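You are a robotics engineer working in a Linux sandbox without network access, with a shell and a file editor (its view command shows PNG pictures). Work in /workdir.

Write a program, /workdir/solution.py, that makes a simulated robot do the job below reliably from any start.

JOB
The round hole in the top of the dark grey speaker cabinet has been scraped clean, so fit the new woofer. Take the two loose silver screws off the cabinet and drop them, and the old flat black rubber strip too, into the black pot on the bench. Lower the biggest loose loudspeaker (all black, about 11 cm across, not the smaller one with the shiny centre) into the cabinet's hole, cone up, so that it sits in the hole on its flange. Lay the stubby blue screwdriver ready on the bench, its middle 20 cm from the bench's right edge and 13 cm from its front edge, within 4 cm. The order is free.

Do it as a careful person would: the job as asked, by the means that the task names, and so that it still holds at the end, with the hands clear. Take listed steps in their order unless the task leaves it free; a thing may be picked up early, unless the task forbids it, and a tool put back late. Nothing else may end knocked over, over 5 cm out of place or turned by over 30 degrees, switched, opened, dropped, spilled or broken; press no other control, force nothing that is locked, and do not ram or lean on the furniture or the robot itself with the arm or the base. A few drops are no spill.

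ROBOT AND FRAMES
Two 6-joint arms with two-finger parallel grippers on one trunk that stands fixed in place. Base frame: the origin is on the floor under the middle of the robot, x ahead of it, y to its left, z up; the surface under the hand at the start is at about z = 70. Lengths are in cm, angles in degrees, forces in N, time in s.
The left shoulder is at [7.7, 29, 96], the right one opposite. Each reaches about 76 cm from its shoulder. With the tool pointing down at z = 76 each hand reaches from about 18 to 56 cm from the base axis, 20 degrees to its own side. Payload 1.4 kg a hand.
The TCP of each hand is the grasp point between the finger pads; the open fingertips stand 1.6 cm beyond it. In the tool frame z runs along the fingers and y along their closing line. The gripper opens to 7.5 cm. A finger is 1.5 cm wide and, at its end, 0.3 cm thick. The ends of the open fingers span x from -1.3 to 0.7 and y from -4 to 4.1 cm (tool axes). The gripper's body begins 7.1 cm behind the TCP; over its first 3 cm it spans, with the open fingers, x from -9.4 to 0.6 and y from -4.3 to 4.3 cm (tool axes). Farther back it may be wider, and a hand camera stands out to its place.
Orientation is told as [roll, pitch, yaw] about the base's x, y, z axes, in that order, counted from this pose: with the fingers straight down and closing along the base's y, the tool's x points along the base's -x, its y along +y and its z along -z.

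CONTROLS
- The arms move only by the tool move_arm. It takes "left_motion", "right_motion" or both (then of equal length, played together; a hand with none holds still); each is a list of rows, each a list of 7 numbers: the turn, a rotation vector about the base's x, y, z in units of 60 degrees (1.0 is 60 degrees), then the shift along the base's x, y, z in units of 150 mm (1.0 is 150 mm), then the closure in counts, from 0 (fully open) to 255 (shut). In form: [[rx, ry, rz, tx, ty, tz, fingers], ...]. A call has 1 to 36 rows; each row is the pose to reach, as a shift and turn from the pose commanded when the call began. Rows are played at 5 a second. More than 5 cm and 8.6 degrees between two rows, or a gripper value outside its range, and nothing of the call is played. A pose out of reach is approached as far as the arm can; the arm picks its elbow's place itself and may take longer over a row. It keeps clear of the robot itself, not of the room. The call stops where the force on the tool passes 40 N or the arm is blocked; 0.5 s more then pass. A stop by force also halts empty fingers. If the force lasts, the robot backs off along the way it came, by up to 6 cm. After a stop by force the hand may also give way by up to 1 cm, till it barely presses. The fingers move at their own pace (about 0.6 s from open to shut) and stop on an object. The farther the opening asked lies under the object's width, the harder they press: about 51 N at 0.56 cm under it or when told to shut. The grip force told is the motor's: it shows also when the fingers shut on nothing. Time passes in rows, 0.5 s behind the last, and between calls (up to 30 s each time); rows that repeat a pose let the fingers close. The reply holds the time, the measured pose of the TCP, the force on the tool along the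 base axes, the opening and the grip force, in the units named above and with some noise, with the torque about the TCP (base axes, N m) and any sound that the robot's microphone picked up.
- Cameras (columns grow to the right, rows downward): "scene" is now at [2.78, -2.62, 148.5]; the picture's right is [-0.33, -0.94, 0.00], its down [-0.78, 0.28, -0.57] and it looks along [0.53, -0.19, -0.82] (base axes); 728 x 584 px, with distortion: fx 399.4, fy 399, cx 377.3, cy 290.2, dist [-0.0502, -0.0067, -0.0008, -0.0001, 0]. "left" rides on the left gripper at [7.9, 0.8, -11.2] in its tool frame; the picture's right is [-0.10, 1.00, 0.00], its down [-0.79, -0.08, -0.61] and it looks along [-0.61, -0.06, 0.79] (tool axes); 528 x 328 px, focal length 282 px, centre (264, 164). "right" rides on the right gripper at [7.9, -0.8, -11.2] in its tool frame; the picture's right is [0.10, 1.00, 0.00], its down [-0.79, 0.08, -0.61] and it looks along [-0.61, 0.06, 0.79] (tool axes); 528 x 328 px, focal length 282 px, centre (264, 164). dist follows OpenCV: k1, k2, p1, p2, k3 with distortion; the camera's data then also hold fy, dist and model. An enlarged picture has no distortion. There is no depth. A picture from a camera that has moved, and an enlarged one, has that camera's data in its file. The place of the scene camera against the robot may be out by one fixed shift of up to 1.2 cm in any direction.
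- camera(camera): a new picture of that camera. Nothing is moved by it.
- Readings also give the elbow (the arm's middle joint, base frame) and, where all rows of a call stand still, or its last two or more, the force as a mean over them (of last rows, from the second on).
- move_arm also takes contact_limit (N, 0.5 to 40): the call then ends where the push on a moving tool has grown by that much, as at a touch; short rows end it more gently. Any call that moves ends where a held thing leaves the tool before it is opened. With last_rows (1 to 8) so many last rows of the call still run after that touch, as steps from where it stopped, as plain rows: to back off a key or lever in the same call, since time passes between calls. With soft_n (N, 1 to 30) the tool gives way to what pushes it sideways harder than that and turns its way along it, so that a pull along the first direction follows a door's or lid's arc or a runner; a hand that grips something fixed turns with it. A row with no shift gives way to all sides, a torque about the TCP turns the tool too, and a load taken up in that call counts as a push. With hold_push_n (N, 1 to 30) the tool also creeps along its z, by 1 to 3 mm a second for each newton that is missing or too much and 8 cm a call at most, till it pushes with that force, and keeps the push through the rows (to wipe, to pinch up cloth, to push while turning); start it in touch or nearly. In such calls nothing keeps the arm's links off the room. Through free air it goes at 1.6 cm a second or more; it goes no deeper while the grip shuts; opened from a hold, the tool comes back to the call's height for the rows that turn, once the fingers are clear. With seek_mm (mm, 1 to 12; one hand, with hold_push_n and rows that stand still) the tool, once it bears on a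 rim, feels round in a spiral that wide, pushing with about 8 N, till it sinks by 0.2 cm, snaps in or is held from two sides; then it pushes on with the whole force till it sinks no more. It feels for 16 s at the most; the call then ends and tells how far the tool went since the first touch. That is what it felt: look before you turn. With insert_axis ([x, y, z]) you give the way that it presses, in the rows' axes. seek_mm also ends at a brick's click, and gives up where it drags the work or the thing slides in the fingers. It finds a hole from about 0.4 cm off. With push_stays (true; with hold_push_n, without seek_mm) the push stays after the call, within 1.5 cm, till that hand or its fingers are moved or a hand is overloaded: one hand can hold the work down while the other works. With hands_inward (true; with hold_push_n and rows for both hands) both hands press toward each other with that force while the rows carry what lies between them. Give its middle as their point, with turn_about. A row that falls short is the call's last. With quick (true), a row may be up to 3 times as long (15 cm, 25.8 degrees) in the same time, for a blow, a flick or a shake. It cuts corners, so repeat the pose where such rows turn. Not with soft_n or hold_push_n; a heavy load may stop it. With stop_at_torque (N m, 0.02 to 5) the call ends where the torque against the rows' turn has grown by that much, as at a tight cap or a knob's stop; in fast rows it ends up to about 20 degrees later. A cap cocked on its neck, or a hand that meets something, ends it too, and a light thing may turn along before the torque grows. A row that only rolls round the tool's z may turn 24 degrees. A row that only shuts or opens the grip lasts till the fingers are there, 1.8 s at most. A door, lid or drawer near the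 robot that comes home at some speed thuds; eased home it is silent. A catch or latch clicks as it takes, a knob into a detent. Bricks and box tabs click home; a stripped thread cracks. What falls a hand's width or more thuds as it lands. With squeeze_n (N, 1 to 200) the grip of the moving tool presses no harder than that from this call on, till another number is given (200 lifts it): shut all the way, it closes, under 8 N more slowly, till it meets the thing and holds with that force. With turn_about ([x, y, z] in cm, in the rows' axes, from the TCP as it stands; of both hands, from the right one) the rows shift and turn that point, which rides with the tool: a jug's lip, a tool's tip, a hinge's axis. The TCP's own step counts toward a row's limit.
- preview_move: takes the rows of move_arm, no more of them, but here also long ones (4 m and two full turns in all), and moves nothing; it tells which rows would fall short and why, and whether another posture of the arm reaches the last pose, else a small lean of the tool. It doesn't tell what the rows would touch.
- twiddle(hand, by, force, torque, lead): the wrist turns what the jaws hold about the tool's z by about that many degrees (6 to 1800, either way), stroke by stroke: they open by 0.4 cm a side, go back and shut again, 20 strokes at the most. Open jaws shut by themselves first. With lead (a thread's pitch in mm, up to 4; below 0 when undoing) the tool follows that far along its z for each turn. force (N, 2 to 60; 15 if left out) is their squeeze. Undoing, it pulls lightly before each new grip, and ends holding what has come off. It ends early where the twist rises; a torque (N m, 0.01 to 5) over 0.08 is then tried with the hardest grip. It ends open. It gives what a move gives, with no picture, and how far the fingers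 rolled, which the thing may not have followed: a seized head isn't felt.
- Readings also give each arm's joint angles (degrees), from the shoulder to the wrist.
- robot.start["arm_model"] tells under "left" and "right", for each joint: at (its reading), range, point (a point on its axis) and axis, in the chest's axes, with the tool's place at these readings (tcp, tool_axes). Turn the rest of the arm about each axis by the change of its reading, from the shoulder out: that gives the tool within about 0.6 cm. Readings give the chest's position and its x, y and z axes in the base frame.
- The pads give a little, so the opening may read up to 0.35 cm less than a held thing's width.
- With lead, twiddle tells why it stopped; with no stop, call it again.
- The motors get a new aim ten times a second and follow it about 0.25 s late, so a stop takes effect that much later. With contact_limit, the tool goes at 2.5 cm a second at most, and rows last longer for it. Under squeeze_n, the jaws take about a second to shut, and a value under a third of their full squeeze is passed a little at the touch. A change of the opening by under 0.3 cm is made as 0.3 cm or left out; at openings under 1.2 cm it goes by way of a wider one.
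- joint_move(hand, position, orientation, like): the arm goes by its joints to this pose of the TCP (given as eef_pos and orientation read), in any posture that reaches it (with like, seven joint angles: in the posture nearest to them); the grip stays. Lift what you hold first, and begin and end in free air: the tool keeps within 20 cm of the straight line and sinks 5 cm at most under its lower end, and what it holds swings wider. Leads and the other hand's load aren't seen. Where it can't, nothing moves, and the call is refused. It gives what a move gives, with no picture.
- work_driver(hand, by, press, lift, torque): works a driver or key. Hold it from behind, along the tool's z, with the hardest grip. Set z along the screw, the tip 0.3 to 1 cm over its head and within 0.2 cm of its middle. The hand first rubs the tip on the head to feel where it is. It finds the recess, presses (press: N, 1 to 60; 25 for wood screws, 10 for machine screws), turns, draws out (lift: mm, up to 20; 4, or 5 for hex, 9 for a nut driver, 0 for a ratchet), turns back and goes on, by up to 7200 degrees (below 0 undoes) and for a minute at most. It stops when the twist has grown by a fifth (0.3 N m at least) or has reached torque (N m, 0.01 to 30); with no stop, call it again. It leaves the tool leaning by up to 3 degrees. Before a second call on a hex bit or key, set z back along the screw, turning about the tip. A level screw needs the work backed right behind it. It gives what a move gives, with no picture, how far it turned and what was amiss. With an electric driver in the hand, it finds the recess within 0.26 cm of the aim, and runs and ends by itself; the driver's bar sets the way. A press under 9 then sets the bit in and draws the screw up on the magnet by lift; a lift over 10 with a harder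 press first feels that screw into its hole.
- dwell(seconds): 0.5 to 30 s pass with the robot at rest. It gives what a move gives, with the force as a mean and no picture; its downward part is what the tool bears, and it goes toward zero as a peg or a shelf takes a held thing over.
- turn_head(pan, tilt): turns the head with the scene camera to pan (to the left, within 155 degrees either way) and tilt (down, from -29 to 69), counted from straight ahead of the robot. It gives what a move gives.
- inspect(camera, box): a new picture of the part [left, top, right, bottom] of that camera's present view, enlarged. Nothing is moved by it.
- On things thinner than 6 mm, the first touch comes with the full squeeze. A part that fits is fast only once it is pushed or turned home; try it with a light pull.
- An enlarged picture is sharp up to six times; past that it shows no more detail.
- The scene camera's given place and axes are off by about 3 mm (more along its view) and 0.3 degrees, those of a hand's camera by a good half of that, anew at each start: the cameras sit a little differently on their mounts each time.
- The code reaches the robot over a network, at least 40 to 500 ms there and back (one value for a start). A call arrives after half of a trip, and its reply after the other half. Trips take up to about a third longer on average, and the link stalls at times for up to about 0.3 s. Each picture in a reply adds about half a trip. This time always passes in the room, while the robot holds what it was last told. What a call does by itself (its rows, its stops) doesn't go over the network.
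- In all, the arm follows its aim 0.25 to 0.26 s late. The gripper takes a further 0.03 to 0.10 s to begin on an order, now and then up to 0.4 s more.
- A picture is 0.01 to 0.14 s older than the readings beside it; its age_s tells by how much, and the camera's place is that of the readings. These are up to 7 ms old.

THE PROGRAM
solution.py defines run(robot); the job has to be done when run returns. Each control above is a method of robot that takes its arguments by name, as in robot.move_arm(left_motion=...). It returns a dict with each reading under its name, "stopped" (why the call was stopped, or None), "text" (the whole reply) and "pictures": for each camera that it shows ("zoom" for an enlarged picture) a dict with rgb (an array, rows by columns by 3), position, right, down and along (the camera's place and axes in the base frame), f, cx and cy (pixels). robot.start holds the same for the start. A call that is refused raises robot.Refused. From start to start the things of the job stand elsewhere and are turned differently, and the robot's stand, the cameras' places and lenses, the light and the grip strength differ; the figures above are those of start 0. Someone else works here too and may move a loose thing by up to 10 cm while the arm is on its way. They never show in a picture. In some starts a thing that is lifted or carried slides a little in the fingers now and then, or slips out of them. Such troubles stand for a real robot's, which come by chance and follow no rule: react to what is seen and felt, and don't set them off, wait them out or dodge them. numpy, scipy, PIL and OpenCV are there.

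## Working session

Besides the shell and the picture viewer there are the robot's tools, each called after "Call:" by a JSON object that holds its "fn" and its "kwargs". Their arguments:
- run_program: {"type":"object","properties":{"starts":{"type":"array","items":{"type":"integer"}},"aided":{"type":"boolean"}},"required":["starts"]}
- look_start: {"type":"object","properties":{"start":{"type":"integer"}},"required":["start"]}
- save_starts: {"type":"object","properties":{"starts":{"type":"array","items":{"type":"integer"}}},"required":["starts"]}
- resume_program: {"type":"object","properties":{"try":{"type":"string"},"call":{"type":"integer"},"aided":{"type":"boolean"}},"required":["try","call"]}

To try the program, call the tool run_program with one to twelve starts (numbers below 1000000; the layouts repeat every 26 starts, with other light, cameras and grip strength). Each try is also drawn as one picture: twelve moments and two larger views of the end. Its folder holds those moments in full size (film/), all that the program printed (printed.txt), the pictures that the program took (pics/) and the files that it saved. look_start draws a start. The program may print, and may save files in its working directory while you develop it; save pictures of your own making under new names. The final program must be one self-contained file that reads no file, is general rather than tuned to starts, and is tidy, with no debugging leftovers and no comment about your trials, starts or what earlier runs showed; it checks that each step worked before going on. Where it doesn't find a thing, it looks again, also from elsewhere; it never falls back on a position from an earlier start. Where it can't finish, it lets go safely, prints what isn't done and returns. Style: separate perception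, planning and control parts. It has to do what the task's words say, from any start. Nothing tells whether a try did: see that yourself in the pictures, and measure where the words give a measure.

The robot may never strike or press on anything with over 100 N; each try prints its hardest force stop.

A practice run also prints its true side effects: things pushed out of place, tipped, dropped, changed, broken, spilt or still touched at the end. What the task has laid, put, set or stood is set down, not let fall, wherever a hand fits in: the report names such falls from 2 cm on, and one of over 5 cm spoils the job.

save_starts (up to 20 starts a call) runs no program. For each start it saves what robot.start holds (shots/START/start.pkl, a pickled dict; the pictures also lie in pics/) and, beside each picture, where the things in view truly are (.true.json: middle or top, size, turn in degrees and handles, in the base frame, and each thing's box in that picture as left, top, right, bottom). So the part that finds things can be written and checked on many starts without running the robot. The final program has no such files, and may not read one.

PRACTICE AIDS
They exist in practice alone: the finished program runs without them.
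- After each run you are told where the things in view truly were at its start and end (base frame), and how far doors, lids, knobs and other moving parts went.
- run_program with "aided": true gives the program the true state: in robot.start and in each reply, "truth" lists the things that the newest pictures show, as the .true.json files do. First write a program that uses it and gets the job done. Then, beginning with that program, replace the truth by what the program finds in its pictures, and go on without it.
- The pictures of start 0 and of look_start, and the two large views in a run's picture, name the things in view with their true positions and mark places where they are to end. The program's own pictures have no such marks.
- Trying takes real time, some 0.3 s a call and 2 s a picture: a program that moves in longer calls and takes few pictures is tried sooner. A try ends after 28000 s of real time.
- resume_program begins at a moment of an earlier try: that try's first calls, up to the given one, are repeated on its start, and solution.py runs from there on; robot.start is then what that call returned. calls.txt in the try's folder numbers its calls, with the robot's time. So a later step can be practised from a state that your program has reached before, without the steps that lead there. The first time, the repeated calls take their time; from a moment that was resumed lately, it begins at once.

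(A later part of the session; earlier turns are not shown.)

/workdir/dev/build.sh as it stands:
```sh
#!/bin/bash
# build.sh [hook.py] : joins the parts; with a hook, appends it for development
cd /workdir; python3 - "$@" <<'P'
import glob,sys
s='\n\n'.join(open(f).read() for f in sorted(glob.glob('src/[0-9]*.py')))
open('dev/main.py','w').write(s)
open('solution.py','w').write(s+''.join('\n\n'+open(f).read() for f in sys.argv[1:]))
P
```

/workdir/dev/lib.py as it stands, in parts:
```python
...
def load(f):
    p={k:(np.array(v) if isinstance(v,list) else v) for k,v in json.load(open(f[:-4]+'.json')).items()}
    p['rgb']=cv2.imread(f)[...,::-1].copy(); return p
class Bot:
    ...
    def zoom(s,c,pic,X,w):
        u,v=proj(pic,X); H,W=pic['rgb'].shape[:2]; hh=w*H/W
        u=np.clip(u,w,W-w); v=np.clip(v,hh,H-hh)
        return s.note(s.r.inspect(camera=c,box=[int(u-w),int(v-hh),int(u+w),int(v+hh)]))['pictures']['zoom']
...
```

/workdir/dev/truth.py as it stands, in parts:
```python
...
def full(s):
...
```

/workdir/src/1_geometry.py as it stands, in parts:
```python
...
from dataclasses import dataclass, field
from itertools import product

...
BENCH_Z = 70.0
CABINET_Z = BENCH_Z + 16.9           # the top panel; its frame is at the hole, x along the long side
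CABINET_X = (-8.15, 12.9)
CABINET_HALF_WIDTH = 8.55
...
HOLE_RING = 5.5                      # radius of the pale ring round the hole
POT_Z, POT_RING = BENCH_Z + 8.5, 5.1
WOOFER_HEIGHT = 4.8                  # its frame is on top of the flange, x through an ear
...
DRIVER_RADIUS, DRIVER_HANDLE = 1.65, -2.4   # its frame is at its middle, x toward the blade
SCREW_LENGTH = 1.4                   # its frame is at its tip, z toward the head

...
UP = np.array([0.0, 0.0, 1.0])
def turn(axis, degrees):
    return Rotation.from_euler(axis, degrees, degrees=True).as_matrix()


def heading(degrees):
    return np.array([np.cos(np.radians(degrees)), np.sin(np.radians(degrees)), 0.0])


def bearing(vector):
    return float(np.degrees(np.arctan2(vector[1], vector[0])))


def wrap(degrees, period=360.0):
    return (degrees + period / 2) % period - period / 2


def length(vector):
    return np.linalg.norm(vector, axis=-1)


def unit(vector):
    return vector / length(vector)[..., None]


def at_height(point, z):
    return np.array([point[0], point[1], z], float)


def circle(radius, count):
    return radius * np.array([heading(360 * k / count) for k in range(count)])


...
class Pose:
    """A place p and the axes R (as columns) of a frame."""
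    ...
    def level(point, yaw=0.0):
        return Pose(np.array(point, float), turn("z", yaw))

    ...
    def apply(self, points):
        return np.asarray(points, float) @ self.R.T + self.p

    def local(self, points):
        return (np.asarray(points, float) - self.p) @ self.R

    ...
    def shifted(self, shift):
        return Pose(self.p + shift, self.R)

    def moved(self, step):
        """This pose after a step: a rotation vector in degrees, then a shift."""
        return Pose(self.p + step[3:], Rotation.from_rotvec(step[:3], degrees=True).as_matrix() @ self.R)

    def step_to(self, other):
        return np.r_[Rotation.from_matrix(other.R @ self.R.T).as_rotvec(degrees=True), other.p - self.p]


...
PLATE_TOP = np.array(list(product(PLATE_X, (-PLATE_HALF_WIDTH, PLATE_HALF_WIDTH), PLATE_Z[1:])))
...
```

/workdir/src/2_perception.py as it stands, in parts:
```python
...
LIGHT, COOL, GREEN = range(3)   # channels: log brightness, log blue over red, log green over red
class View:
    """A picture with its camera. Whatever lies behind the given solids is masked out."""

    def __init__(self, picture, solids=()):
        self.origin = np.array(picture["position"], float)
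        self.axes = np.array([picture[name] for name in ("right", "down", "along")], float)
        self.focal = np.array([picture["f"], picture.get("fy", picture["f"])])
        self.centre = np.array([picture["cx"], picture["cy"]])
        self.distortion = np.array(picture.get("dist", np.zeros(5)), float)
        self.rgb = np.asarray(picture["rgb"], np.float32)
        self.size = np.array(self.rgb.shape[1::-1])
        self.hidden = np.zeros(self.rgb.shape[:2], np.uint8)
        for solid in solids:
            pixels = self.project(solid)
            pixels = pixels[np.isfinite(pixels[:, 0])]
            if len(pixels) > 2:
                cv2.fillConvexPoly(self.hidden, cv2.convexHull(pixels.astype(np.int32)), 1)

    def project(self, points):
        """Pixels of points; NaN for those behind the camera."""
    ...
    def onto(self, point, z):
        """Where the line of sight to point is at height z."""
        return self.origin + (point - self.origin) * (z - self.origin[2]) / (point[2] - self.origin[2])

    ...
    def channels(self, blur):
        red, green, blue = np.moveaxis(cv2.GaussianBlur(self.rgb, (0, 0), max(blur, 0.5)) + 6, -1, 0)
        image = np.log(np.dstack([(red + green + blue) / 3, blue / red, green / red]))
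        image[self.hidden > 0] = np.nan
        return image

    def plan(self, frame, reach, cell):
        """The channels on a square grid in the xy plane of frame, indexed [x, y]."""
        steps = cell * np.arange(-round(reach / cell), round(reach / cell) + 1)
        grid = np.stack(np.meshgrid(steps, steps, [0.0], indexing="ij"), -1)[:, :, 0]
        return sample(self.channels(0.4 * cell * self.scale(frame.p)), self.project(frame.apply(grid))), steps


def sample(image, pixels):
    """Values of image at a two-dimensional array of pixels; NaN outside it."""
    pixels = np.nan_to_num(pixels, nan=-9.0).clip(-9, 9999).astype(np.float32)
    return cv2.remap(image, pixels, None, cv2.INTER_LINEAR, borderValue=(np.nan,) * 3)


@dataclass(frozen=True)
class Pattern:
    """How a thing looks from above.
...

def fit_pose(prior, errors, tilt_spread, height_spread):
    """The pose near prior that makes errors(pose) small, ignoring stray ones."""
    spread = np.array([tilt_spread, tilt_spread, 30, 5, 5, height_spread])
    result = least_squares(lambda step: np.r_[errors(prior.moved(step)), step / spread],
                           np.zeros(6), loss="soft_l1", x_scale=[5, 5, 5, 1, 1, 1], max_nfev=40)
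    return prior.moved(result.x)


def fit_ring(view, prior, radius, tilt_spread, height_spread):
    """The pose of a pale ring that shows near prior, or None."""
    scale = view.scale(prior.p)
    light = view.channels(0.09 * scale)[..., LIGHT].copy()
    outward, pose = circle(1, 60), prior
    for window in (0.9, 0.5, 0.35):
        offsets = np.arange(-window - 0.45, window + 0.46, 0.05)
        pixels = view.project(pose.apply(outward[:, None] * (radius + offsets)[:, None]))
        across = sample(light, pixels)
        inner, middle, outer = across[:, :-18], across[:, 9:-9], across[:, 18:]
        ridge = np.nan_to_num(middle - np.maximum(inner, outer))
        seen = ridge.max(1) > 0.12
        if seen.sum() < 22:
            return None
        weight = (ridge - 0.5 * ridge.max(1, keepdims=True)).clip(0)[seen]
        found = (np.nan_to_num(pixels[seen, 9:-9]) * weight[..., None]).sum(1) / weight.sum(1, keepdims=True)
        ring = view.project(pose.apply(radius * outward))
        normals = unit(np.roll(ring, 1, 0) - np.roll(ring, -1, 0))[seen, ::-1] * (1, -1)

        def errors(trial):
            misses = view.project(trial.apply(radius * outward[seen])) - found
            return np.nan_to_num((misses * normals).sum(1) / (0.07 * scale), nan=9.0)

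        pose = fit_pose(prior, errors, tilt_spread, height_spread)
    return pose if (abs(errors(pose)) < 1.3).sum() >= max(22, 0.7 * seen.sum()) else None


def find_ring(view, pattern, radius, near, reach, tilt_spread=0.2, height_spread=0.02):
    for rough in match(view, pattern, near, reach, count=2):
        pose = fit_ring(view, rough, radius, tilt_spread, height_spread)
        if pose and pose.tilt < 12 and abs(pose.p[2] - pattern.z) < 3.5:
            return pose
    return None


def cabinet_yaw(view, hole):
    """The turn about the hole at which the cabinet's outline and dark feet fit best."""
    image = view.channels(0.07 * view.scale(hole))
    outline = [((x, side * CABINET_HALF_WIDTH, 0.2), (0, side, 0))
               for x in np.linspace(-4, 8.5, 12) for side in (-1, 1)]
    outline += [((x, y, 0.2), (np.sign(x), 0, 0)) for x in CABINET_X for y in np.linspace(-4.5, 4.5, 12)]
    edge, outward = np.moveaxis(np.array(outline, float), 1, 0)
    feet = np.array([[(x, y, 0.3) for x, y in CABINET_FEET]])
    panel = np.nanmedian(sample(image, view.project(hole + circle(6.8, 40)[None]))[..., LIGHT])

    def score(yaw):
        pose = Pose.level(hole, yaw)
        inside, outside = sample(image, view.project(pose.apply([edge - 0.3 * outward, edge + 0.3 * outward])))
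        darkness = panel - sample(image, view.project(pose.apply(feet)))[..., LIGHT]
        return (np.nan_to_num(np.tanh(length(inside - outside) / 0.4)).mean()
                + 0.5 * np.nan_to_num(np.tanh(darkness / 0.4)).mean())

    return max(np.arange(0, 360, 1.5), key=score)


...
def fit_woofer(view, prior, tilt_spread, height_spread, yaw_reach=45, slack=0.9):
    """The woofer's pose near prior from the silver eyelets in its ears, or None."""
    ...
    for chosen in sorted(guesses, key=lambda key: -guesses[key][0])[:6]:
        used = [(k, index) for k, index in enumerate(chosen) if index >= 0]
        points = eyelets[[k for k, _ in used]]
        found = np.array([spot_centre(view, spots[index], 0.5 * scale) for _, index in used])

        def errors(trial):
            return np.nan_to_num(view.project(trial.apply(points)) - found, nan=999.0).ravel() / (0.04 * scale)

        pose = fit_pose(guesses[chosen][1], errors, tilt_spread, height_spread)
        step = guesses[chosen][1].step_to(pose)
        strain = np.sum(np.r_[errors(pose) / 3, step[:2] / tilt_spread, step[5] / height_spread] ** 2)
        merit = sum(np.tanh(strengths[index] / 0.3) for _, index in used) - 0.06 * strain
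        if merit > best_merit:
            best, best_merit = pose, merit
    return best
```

```bash
cd /workdir; python3 - <<'E'
s=open('src/2_perception.py').read()
a=s.index('@dataclass(frozen=True)\nclass Pattern'); b=s.index('def fit_pose(')
s=s[:a]+'''def woody(plan):
    """Which cells of a plan have the colour of the bench's wood."""
    warm = plan[..., COOL] < -0.2
    hue = plan[..., GREEN] - 0.3 * plan[..., COOL]
    usual = hue[warm & (abs(hue) < 0.12)]
    return warm & (abs(hue - (np.median(usual) if usual.size else 0)) < 0.06)


@dataclass(frozen=True)
class Pattern:
    """How a thing looks in a plane, at height z if the plane is level.

    A probe is (channel, contrast, spot, places beside it): the spot exceeds
    all those places by the contrast. The look repeats after a turn by period.
    """
    z: float
    period: float
    probes: list
    least_score: float = 0.6
    cell: float = 0.25


def ring_pattern(z, radius):
    return Pattern(z, 0, [(LIGHT, 0.3, radius * u, [(radius - 0.9) * u, (radius + 0.9) * u])
                          for u in circle(1, 28)[:, :2]]
                   + [(LIGHT, 0.7, radius * u, [0.6 * radius * u]) for u in circle(1, 20)[:, :2]], 0.5)


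HOLE = ring_pattern(CABINET_Z, HOLE_RING)
POT = ring_pattern(POT_Z, POT_RING)
WOOFER = Pattern(BENCH_Z + WOOFER_HEIGHT, 0,
                 [(COOL, 0.35, r * u, [6.5 * u]) for u in circle(1, 24)[:, :2] for r in (3.0, 5.0)], 0.5, 0.4)
STRIP = Pattern(BENCH_Z + 0.2, 180,
                [(COOL, 0.35, (x, 0), [(x, -1.2), (x, 1.2)]) for x in np.linspace(-3.2, 3.2, 9)]
                + [(COOL, 0.35, (3.3 * end, 0), [(4.6 * end, 0)]) for end in (-1, 1)])
DRIVER = Pattern(BENCH_Z + DRIVER_RADIUS + 0.3, 360,
                 [(COOL, 0.35, (x, y), [(-2.0, y)]) for x in (-4.1, 0.15) for y in (-0.7, 0, 0.7)]
                 + [(COOL, 0.8, (x, 0), [(x, -2.6), (x, 2.6), (end, 0.8), (end, -0.8)])
                    for x, end in ((-4.1, -5.6), (0.15, 1.8))]
                 + [(COOL, 0.3, (-2.0, y), [(-2.0, 2.4 * y)]) for y in (-1.1, 1.1)]
                 + [(COOL, 0.2, (x, 0), [(x, -0.9), (x, 0.9)]) for x in (1.8, 2.8, 3.8)])
SCREW = Pattern(0.3, 360,   # the head at the origin, the shank along x
                [(LIGHT, 0.5, (0, y), [(0, -0.58), (0, 0.58), (-0.6, 0)]) for y in (-0.18, 0, 0.18)]
                + [(LIGHT, 0.35, (x, 0), [(x, -0.4), (x, 0.4)]) for x in (0.55, 0.7, 0.85)], 0.55, 0.07)


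def match(view, pattern, frame, reach, allowed=None, yaws=None):
    """Poses in the xy plane of frame, within reach, at which the pattern shows; best first.

    allowed(plan, points) may rule out places.
    """
    cell = pattern.cell
    margin = 2 + round(max(length(np.array(probe[3])).max() for probe in pattern.probes) / cell)
    plan, points = view.plan(frame, reach + margin * cell, cell)
    layers, core = np.moveaxis(plan, -1, 0).copy(), np.s_[margin:-margin, margin:-margin]
    size = len(points) - 2 * margin
    if yaws is None:
        yaws = np.arange(0, pattern.period or 1, 7.5)
    scores = np.zeros((len(yaws), size, size), np.float32)

    def around(channel, offset):
        i, j = margin + np.rint(offset / cell).astype(int)
        return layers[channel, i:i + size, j:j + size]

    for score, yaw in zip(scores, yaws):
        spin = turn("z", yaw)[:2, :2]
        for channel, contrast, spot, beside in pattern.probes:
            excess = around(channel, spin @ spot) - np.max([around(channel, spin @ b) for b in beside], axis=0)
            score += np.where(np.isnan(excess), 0.3, np.tanh(1.5 * excess / contrast).clip(-0.3))
    scores /= len(pattern.probes)
    if allowed:
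        scores *= allowed(plan, points)[core]

    points = points[core]
    while scores.max() > pattern.least_score:
        k, i, j = np.unravel_index(scores.argmax(), scores.shape)
        close = length(points - points[i, j]) < 0.8 * margin * cell
        turns = wrap(yaws - yaws[k], pattern.period or 360)
        weight = (scores[:, close] - scores[k, i, j] + 0.08).clip(0) * (abs(turns) < 30)[:, None]
        weight /= weight.sum()
        yield Pose(weight.sum(0) @ points[close], frame.R @ turn("z", yaws[k] + weight.sum(1) @ turns))
        scores[:, close] = 0


def find_on_bench(view, pattern, near, reach, bench):
    """Level poses at which the pattern shows on the bench with bare wood about it; best first."""
    def allowed(plan, points):
        wood, seen = (ndimage.uniform_filter(cells.astype(float), round(16 / pattern.cell))
                      for cells in (woody(plan), np.isfinite(plan[..., LIGHT])))
        return bench.holds(points) & (wood > (0.25 if pattern is WOOFER else 0.4) * seen)

    return match(view, pattern, Pose.level(at_height(near, pattern.z)), reach, allowed)


@dataclass
class Bench:
    """The bench's axes (x toward its back, y to its left) and where on them its edges lie."""
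    yaw: float
    edges: dict = field(default_factory=dict)

    def inward(self, edge):
        return heading(self.yaw + {"front": 0, "right": 90}[edge])

    def holds(self, points):
        return np.all([points @ self.inward(edge) > at - 1 for edge, at in self.edges.items()], axis=0)

    def point(self, from_front, from_right):
        return (BENCH_Z * UP + (self.edges["front"] + from_front) * self.inward("front")
                + (self.edges["right"] + from_right) * self.inward("right"))


def bench_yaw(view, near):
    """The direction from the robot across the bench, square to the wood's grain."""
    plan, _ = view.plan(Pose.level(at_height(near, BENCH_Z)), 22, 0.2)
    bare = ndimage.binary_erosion(ndimage.median_filter(woody(plan), 5), iterations=5)
    slope_x, slope_y = np.gradient(plan[..., LIGHT])
    slopes = np.nan_to_num(slope_x + 1j * slope_y)[bare]
    return float(np.degrees(np.angle(np.sum(slopes ** 2 / (abs(slopes) + 0.01)))) / 2)


def find_edge(view, near, inward, reach, yaw_doubt):
    """A pose on the longest straight edge where the wood ends, x pointing onto the wood; or None."""
    best, best_support, cell = None, 7.0, 0.25
    for yaw in bearing(inward) + np.arange(-yaw_doubt, yaw_doubt + 0.1, 0.75):
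        plan, points = view.plan(Pose.level(at_height(near, BENCH_Z), yaw), reach, cell)
        band = cv2.blur(np.nan_to_num(plan), (5, 3))
        unseen = ndimage.maximum_filter(np.isnan(plan[..., LIGHT]), (15, 7))
        wood = np.roll(ndimage.uniform_filter(woody(plan).astype(float), (12, 5)), -8, 0) > 0.7
        drop = np.roll(band, -2, 0) - np.roll(band, 2, 0)
        lasting = np.roll(band, -5, 0) - np.roll(band, 5, 0)
        votes = np.tanh(np.minimum(drop[..., LIGHT], 2 * lasting[..., LIGHT]) / 0.25).clip(0)
        votes = (votes - 0.3) * (wood & ~unseen)
        row = 15 + votes[15:-15].sum(1).argmax()
        if votes[row].sum() * cell > best_support:
            best_support = votes[row].sum() * cell
            best = Pose.level(np.average(points[row], 0, votes[row].clip(0)), yaw)
    return best


'''+s[b:]
s=s.replace('''        """The channels on a square grid in the xy plane of frame, indexed [x, y]."""''','''        """The channels on a square grid in the xy plane of frame, indexed [x, y], and the grid's points."""''')
s=s.replace('''        grid = np.stack(np.meshgrid(steps, steps, [0.0], indexing="ij"), -1)[:, :, 0]
        return sample(self.channels(0.4 * cell * self.scale(frame.p)), self.project(frame.apply(grid))), steps''','''        points = frame.apply(np.stack(np.meshgrid(steps, steps, [0.0], indexing="ij"), -1)[:, :, 0])
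        return sample(self.channels(0.4 * cell * self.scale(frame.p)), self.project(points)), points''')
a=s.index('def fit_ring('); b=s.index('def cabinet_yaw(')
s=s[:a]+'''def fit_ring(view, prior, radius, tilt_spread, height_spread):
    """The pose of a pale ring that shows within about a centimetre of prior, or None."""
    scale, outward = view.scale(prior.p), circle(1, 60)
    flattening = max(abs(unit(view.origin - prior.p) @ prior.R[:, 2]), 0.15)
    light = view.channels(0.1 * scale * flattening)[..., LIGHT].copy()

    shifts = np.array(list(product(np.arange(-1.4, 1.41, 0.14), np.arange(-1.4, 1.41, 0.14 * flattening))))
    inner, middle, outer = (sample(light, view.project(prior.apply(r * outward)) + scale * shifts[:, None])
                            for r in (radius - 0.8, radius, radius + 0.8))
    support = np.nan_to_num(np.tanh((middle - np.maximum(inner, outer)) / 0.3)).clip(0).sum(1)
    pose = prior.shifted(shifts[support.argmax()] @ view.axes[:2])

    for window in (1.0, 0.6, 0.4):
        offsets = np.arange(-window - 0.5, window + 0.51, 0.05)
        pixels = view.project(pose.apply(outward[:, None] * (radius + offsets)[:, None]))
        across = sample(light, pixels)
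        ridge = np.nan_to_num(across[:, 10:-10] - np.maximum(across[:, :-20], across[:, 20:]))
        seen = ridge.max(1) > 0.12
        if seen.sum() < 22:
            return None
        weight = (ridge - 0.5 * ridge.max(1, keepdims=True)).clip(0)[seen]
        found = (np.nan_to_num(pixels[seen, 10:-10]) * weight[..., None]).sum(1) / weight.sum(1, keepdims=True)
        ring = view.project(pose.apply(radius * outward))
        normals = unit(np.roll(ring, 1, 0) - np.roll(ring, -1, 0))[seen, ::-1] * (1, -1)

        def errors(trial):
            misses = view.project(trial.apply(radius * outward[seen])) - found
            return np.nan_to_num((misses * normals).sum(1) / (0.07 * scale), nan=9.0)

        pose = fit_pose(prior, errors, (tilt_spread, 0.01, height_spread), pose)
    return pose if (abs(errors(pose)) < 1.3).sum() >= max(22, 0.7 * seen.sum()) else None


def find_ring(view, pattern, radius, near, reach):
    """The pose of a pale ring within reach of the pose near, turned like it; or None."""
    for rise in (0, -view.height_doubt, view.height_doubt):
        for rough in match(view, pattern, Pose.level(at_height(near.p, pattern.z + rise), near.yaw), reach):
            pose = fit_ring(view, rough, radius, view.tilt_doubt, view.height_doubt)
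            if pose and pose.tilt < 12 and abs(pose.p[2] - pattern.z) < 3.5:
                return pose
    return None


'''+s[b:]
s=s.replace('''def fit_pose(prior, errors, tilt_spread, height_spread):
    """The pose near prior that makes errors(pose) small, ignoring stray ones."""
    spread = np.array([tilt_spread, tilt_spread, 30, 5, 5, height_spread])
    result = least_squares(lambda step: np.r_[errors(prior.moved(step)), step / spread],
                           np.zeros(6), loss="soft_l1", x_scale=[5, 5, 5, 1, 1, 1], max_nfev=40)''','''def fit_pose(prior, errors, doubts, guess):
    """The pose that makes errors(pose) small, ignoring stray ones.

    doubts tells by how much its tilt, yaw and height may differ from prior's.
    """
    tilt, yaw, height = doubts
    result = least_squares(lambda step: np.r_[errors(prior.moved(step)), step / (tilt, tilt, yaw, 5, 5, height)],
                           prior.step_to(guess), loss="soft_l1", x_scale=[5, 5, 5, 1, 1, 1], max_nfev=40)''')
s=s.replace("fit_pose(guesses[chosen][1], errors, tilt_spread, height_spread)","fit_pose(guesses[chosen][1], errors, (tilt_spread, 30, height_spread), guesses[chosen][1])")
s=s.replace('''    """A picture with its camera. Whatever lies behind the given solids is masked out."""

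    def __init__(self, picture, solids=()):
''','''    """A picture with its camera. Whatever lies behind the given solids is masked out.

    The head camera sets the frame that things are kept in; in a hand camera's
    view they may seem tilted and shifted by the errors of the arm's readings.
    """

    def __init__(self, picture, solids, on_hand):
        self.tilt_doubt, self.height_doubt = (3.0, 1.0) if on_hand else (0.3, 0.01)
''')
s+='''

def find_woofer(view, near, reach, bench):
    for rough in islice(find_on_bench(view, WOOFER, near, reach, bench), 3):
        pose = fit_woofer(view, rough, view.tilt_doubt, max(view.height_doubt, 0.5))
        if pose and pose.tilt < 12 and length(pose.p - rough.p) < 4:
            return pose
    return None


@dataclass(frozen=True, eq=False)
class Screw:
    """The middle of a screw's head, the height of what it rests on, and whether it stands on its tip."""
    head: np.ndarray
    ground: float
    upright: bool


def find_screws(view, surface, reach, allowed):
    """The screws on a surface. One that stands looks like one that lies with its tip toward the camera."""
    screws = []
    for pose in match(view, SCREW, surface.shifted(SCREW.z * UP), reach, allowed):
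        upright = abs(wrap(pose.yaw - bearing(view.origin - pose.p))) < 12
        head = view.onto(pose.p, surface.p[2] + SCREW_HEAD) if upright else pose.p
        screws.append(Screw(head, surface.p[2], upright))
    return screws


def screws_on_cabinet(view, cabinet):
    def on_panel(_, points):
        x, y, _ = np.moveaxis(cabinet.local(points), -1, 0)
        return ((CABINET_X[0] + 0.5 < x) & (x < CABINET_X[1] - 0.5) & (abs(y) < CABINET_HALF_WIDTH - 0.5)
                & (np.hypot(x, y) > HOLE_RING + 0.6))

    return find_screws(view, cabinet @ Pose.level((np.mean(CABINET_X), 0, 0)), 10.5, on_panel)


def sight_screw(view, head, reach):
    """Where an upright screw's head is, seen from the side, if it is as far away as head; or None."""
    sight = unit(at_height(view.origin - head, 0))
    facing = Pose(head, np.c_[-UP, np.cross(UP, sight), sight])
    pose = next(match(view, SCREW, facing, reach, yaws=np.array([-6.0, 0.0, 6.0])), None)
    return pose and pose.p
'''
open('src/2_perception.py','w').write(s)
s=open('src/1_geometry.py').read()
s=s.replace("from itertools import product","from itertools import islice, product").replace("SCREW_LENGTH = 1.4                   # its frame is at its tip, z toward the head","SCREW_HEAD = 1.3                     # height of an upright screw's head")
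open('src/1_geometry.py','w').write(s)
E
dev/build.sh
cat > dev/t_scene.py <<'E'
import sys,glob,re,time; sys.path.insert(0,'/workdir/dev')
from main import *; from lib import load; from truth import full
np.set_printoptions(precision=1,suppress=True,linewidth=170)
for d in sorted(glob.glob('/workdir/runs/008_*')):
    s=int(re.findall(r'start(\d+)',d)[0]); F=full(s)
    v=View(load(sorted(glob.glob(d+'/pics/*scene.png'))[-1]),[PLATE_TOP],False); out=f'{s}'; t=time.time()
    pot=find_ring(v,POT,POT_RING,Pose.level((45,0,0)),55); hole=find_ring(v,HOLE,HOLE_RING,Pose.level((45,0,0)),55)
    b=Bench(bench_yaw(v,pot.p)); out+=f' hole {hole is not None} yaw {b.yaw-F["yaw"]:.1f}'
    for e in ('right','front'):
        r=find_edge(v,pot.p-15*b.inward('front')-(25*b.inward(e) if e=='right' else 0),b.inward(e),38,3)
        out+=f' {e} '+(f'{(r.p-F["corner"])@b.inward(e):.1f} {wrap(r.yaw-F["yaw"],90):.1f}' if r else 'none')
        if r: b.edges[e]=r.p@b.inward(e)
    for n,pat,tr in (('woof',WOOFER,F['woofer']),('strip',STRIP,F['strip']),('drv',DRIVER,F['driver'])):
        r=list(find_on_bench(v,pat,pot.p-10*b.inward('front')-12*b.inward('right'),45,b))
        out+=f' | {n} {len(r)}'+(f' {r[0].p[:2]-tr[0][:2]}' if r else '')+(f' {wrap(r[0].yaw-tr[1],pat.period):.0f}' if r and pat.period else '')
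    z=sorted(glob.glob(d+'/pics/*zoom.png'))
    if z:
        w=View(load(z[0]),[],False); h=find_ring(w,HOLE,HOLE_RING,hole,3); c=Pose.level(h.p,cabinet_yaw(w,h.p))
        out+=f'\n    cab {c.yaw:.1f} {[(c.local(x.head),x.upright) for x in screws_on_cabinet(w,c)]}'
        r=find_woofer(View(load(z[2]),[PLATE_TOP],False),F['woofer'][0],4,b); out+=f' woofer {r and (r.p-F["woofer"][0],round(wrap(r.yaw-45-F["woofer"][1],90),1))}'
    print(out,round(time.time()-t,1))
E
python3 dev/t_scene.py
```

```text
26 hole True yaw -4.2 right 1.3 -1.2 front 36.7 -2.0 | woof 1 [ 35.3 -10.9] | strip 1 [42.2 44.2] 64 | drv 1 [23.4 46.6] 139
    cab 36.0 [(array([6.6, 6.1, 1.3]), True), (array([1.8, 7.2, 1.3]), True), (array([-7.6,  5. ,  0.3]), False), (array([2. , 7.2, 0.3]), False), (array([6.7, 6.2, 0.3]), False), (array([-7.6, -5. ,  0.3]), False), (array([9.3, 8. , 0.3]), False), (array([-4.6,  8. ,  0.3]), False), (array([-4.8, -7.4,  0.3]), False), (array([-4.3, -4.3,  0.3]), False), (array([11.9, -4.7,  0.3]), False)] woofer None 1.4
27 hole True yaw -1.2 right 0.9 -1.2 front 37.4 -3.4 | woof 2 [42.4 58.1] | strip 2 [38.2 27.8] 21 | drv 1 [34.7 74.2] -52
    cab 36.0 [(array([6.6, 6.2, 1.3]), True), (array([1.9, 7.2, 1.3]), True), (array([-7.6, -5. ,  0.3]), False), (array([-7.6,  5. ,  0.3]), False), (array([-4.6,  8.1,  0.3]), False), (array([6.6, 6.2, 0.3]), False), (array([9.1, 8. , 0.3]), False), (array([1.9, 7.3, 0.3]), False), (array([-3.3, -8. ,  0.3]), False), (array([11.9, -4.8,  0.3]), False)] woofer None 1.3
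28 hole True yaw -1.1 right none front -0.6 -0.4 | woof 4 [ 0.1 -0.2] | strip 1 [ 0.2 -0.5] 2 | drv 0 1.0
29 hole True yaw -0.1 right 0.8 -0.1 front none | woof 3 [0.7 0.5] | strip 4 [0.7 0.3] 1 | drv 1 [0.9 0.3] 9 1.3
30 hole True yaw -1.9 right 1.5 -1.1 front 0.0 0.4 | woof 5 [1.  0.6] | strip 5 [1.2 0.8] 0 | drv 4 [0.8 0.8] -4 1.4
31 hole True yaw -2.0 right 0.4 -1.2 front -2.1 -0.5 | woof 5 [-0.4 -0.6] | strip 7 [-0.4 -0.5] 1 | drv 3 [-0.8 -0.4] -1 1.3
32 hole True yaw -0.4 right 1.2 -0.4 front 0.9 0.3 | woof 4 [1.  0.7] | strip 8 [1.2 0.8] 1 | drv 1 [0.6 0.8] -2 1.1
33 hole True yaw -2.8 right 1.8 -1.3 front none | woof 4 [0.9 0.3] | strip 4 [50.1 39.4] -82 | drv 1 [0.6 0.5] -1
    cab 36.0 [(array([6.6, 6.1, 1.3]), True), (array([1.8, 7.1, 1.3]), True), (array([-7.5,  5. ,  0.3]), False), (array([-7.6, -4.9,  0.3]), False), (array([-4.5,  7.9,  0.3]), False), (array([9.3, 8. , 0.3]), False), (array([6.6, 6.1, 0.3]), False), (array([-7.6, -8. ,  0.3]), False), (array([-4.9, -7.2,  0.3]), False), (array([1.9, 7.1, 0.3]), False), (array([-3.3, -7.8,  0.3]), False), (array([ 7.9, -6.1,  1.3]), True)] woofer (array([1.5, 0.2, 0.9]), 0.1) 1.5
34 hole True yaw -0.4 right 0.4 0.4 front -0.0 -0.4 | woof 5 [0.2 0.2] | strip 4 [0.5 0.1] 0 | drv 3 [-0.1  0.4] -1 1.6
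35 hole True yaw -1.1 right 0.6 -1.1 front none | woof 3 [0.6 0. ] | strip 3 [ 0.6 -0. ] 1 | drv 2 [ 0.5 -0.1] 4 1.6
36 hole True yaw -1.5 right 1.0 -1.5 front -1.8 -0.7 | woof 5 [-1.   0.2] | strip 7 [-0.7  0.1] 0 | drv 3 [-1.1  0.1] 3 1.4
37 hole True yaw -1.2 right -0.4 -0.4 front -0.7 -0.4 | woof 4 [ 0.  -0.7] | strip 5 [ 0.5 -0.9] -0 | drv 3 [ 0.  -0.6] 2 1.1
```

```bash
cd /workdir; ls; ls dev src runs | head -100; cat src/1_geometry.py
```

```text
dev
pics
runs
shots
solution.py
src
start0
dev:
__pycache__
build.sh
kin0.py
lib.py
main.py
mont.py
t_scene.py
truth.py

runs:
003_start0
004_start12
005_start12
006_start12
007_start12
008_start26
008_start27
008_start28
008_start29
008_start30
008_start31
008_start32
008_start33
008_start34
008_start35
008_start36
008_start37
009_start36
010_start36

src:
1_geometry.py
2_perception.py
"""Fit a woofer into a speaker cabinet and tidy the bench.

Lengths are in cm and angles in degrees, in the robot's base frame. The head
camera finds the things; before each grasp the hand's own camera measures them
again, so that errors in the arm's readings cancel out.

Parts: geometry, perception, planning, control, skills, the job.
"""
from dataclasses import dataclass, field
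from itertools import islice, product

import cv2
import numpy as np
from scipy import ndimage
from scipy.optimize import least_squares
from scipy.spatial.transform import Rotation

# Sizes of the things.
BENCH_Z = 70.0
CABINET_Z = BENCH_Z + 16.9           # the top panel; its frame is at the hole, x along the long side
CABINET_X = (-8.15, 12.9)
CABINET_HALF_WIDTH = 8.55
CABINET_FEET = [(x, y) for x in (-6.45, 11.05) for y in (-6.85, 6.85)]
FOOT_RADIUS, FOOT_HEIGHT = 1.8, 2.6
HOLE_RING = 5.5                      # radius of the pale ring round the hole
POT_Z, POT_RING = BENCH_Z + 8.5, 5.1
WOOFER_HEIGHT = 4.8                  # its frame is on top of the flange, x through an ear
WOOFER_RADIUS, MAGNET_RADIUS, EAR_RADIUS, EYELET_RADIUS = 5.65, 3.4, 6.65, 6.13
STRIP_LENGTH = 7.9
DRIVER_RADIUS, DRIVER_HANDLE = 1.65, -2.4   # its frame is at its middle, x toward the blade
SCREW_HEAD = 1.3                     # height of an upright screw's head

# Where the screwdriver is to lie.
FROM_RIGHT_EDGE, FROM_FRONT_EDGE = 20.0, 13.0


class Failed(Exception):
    """A step did not work out; it may be tried again."""


# --------------------------------------------------------------------------
# Geometry
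# --------------------------------------------------------------------------

UP = np.array([0.0, 0.0, 1.0])


def turn(axis, degrees):
    return Rotation.from_euler(axis, degrees, degrees=True).as_matrix()


def heading(degrees):
    return np.array([np.cos(np.radians(degrees)), np.sin(np.radians(degrees)), 0.0])


def bearing(vector):
    return float(np.degrees(np.arctan2(vector[1], vector[0])))


def wrap(degrees, period=360.0):
    return (degrees + period / 2) % period - period / 2


def length(vector):
    return np.linalg.norm(vector, axis=-1)


def unit(vector):
    return vector / length(vector)[..., None]


def at_height(point, z):
    return np.array([point[0], point[1], z], float)


def circle(radius, count):
    return radius * np.array([heading(360 * k / count) for k in range(count)])


@dataclass(frozen=True, eq=False)
class Pose:
    """A place p and the axes R (as columns) of a frame."""
    p: np.ndarray
    R: np.ndarray

    @staticmethod
    def level(point, yaw=0.0):
        return Pose(np.array(point, float), turn("z", yaw))

    @property
    def yaw(self):
        return bearing(self.R[:, 0])

    @property
    def tilt(self):
        return float(np.degrees(np.arccos(np.clip(self.R[2, 2], -1, 1))))

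    def apply(self, points):
        return np.asarray(points, float) @ self.R.T + self.p

    def local(self, points):
        return (np.asarray(points, float) - self.p) @ self.R

    def __matmul__(self, other):
        return Pose(self.apply(other.p), self.R @ other.R)

    def inverse(self):
        return Pose(-self.p @ self.R, self.R.T)

    def shifted(self, shift):
        return Pose(self.p + shift, self.R)

    def moved(self, step):
        """This pose after a step: a rotation vector in degrees, then a shift."""
        return Pose(self.p + step[3:], Rotation.from_rotvec(step[:3], degrees=True).as_matrix() @ self.R)

    def step_to(self, other):
        return np.r_[Rotation.from_matrix(other.R @ self.R.T).as_rotvec(degrees=True), other.p - self.p]


def tool_axes(azimuth, lean, roll=0.0):
    """Axes of a tool that leans from straight down toward azimuth, then rolls about its fingers."""
    return turn("z", azimuth) @ turn("y", 180 - lean) @ turn("z", roll)


# The robot's own shape.
SIDE = {"left": 1, "right": -1}
FINGERTIP = np.array([0.0, 0.0, 1.6])
PLATE_X, PLATE_HALF_WIDTH, PLATE_Z = (-6.0, 16.0), 40.0, (87.0, 90.0)
PLATE_TOP = np.array(list(product(PLATE_X, (-PLATE_HALF_WIDTH, PLATE_HALF_WIDTH), PLATE_Z[1:])))
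GRIPPER_BODY = np.array(list(product(np.linspace(-9.4, 0.6, 5), (-4.5, 0, 4.5), (-7.1, -10.0))))


def finger_points(gap, side):
    """Points on the edges of one wedge-shaped finger, in the tool frame."""
    points = []
    for z in (1.6, 0.8, 0.0, -0.8, -2.0, -3.4, -4.8, -6.2):
        thickness = np.interp(-z, (-1.6, 0.8, 6.2), (0.3, 0.7, 2.6))
        for x, y in product(np.linspace(0.6, z - 2.0, 3), (0, thickness)):
            points.append((x, side * (gap / 2 + y), z))
    return np.array(points)
```

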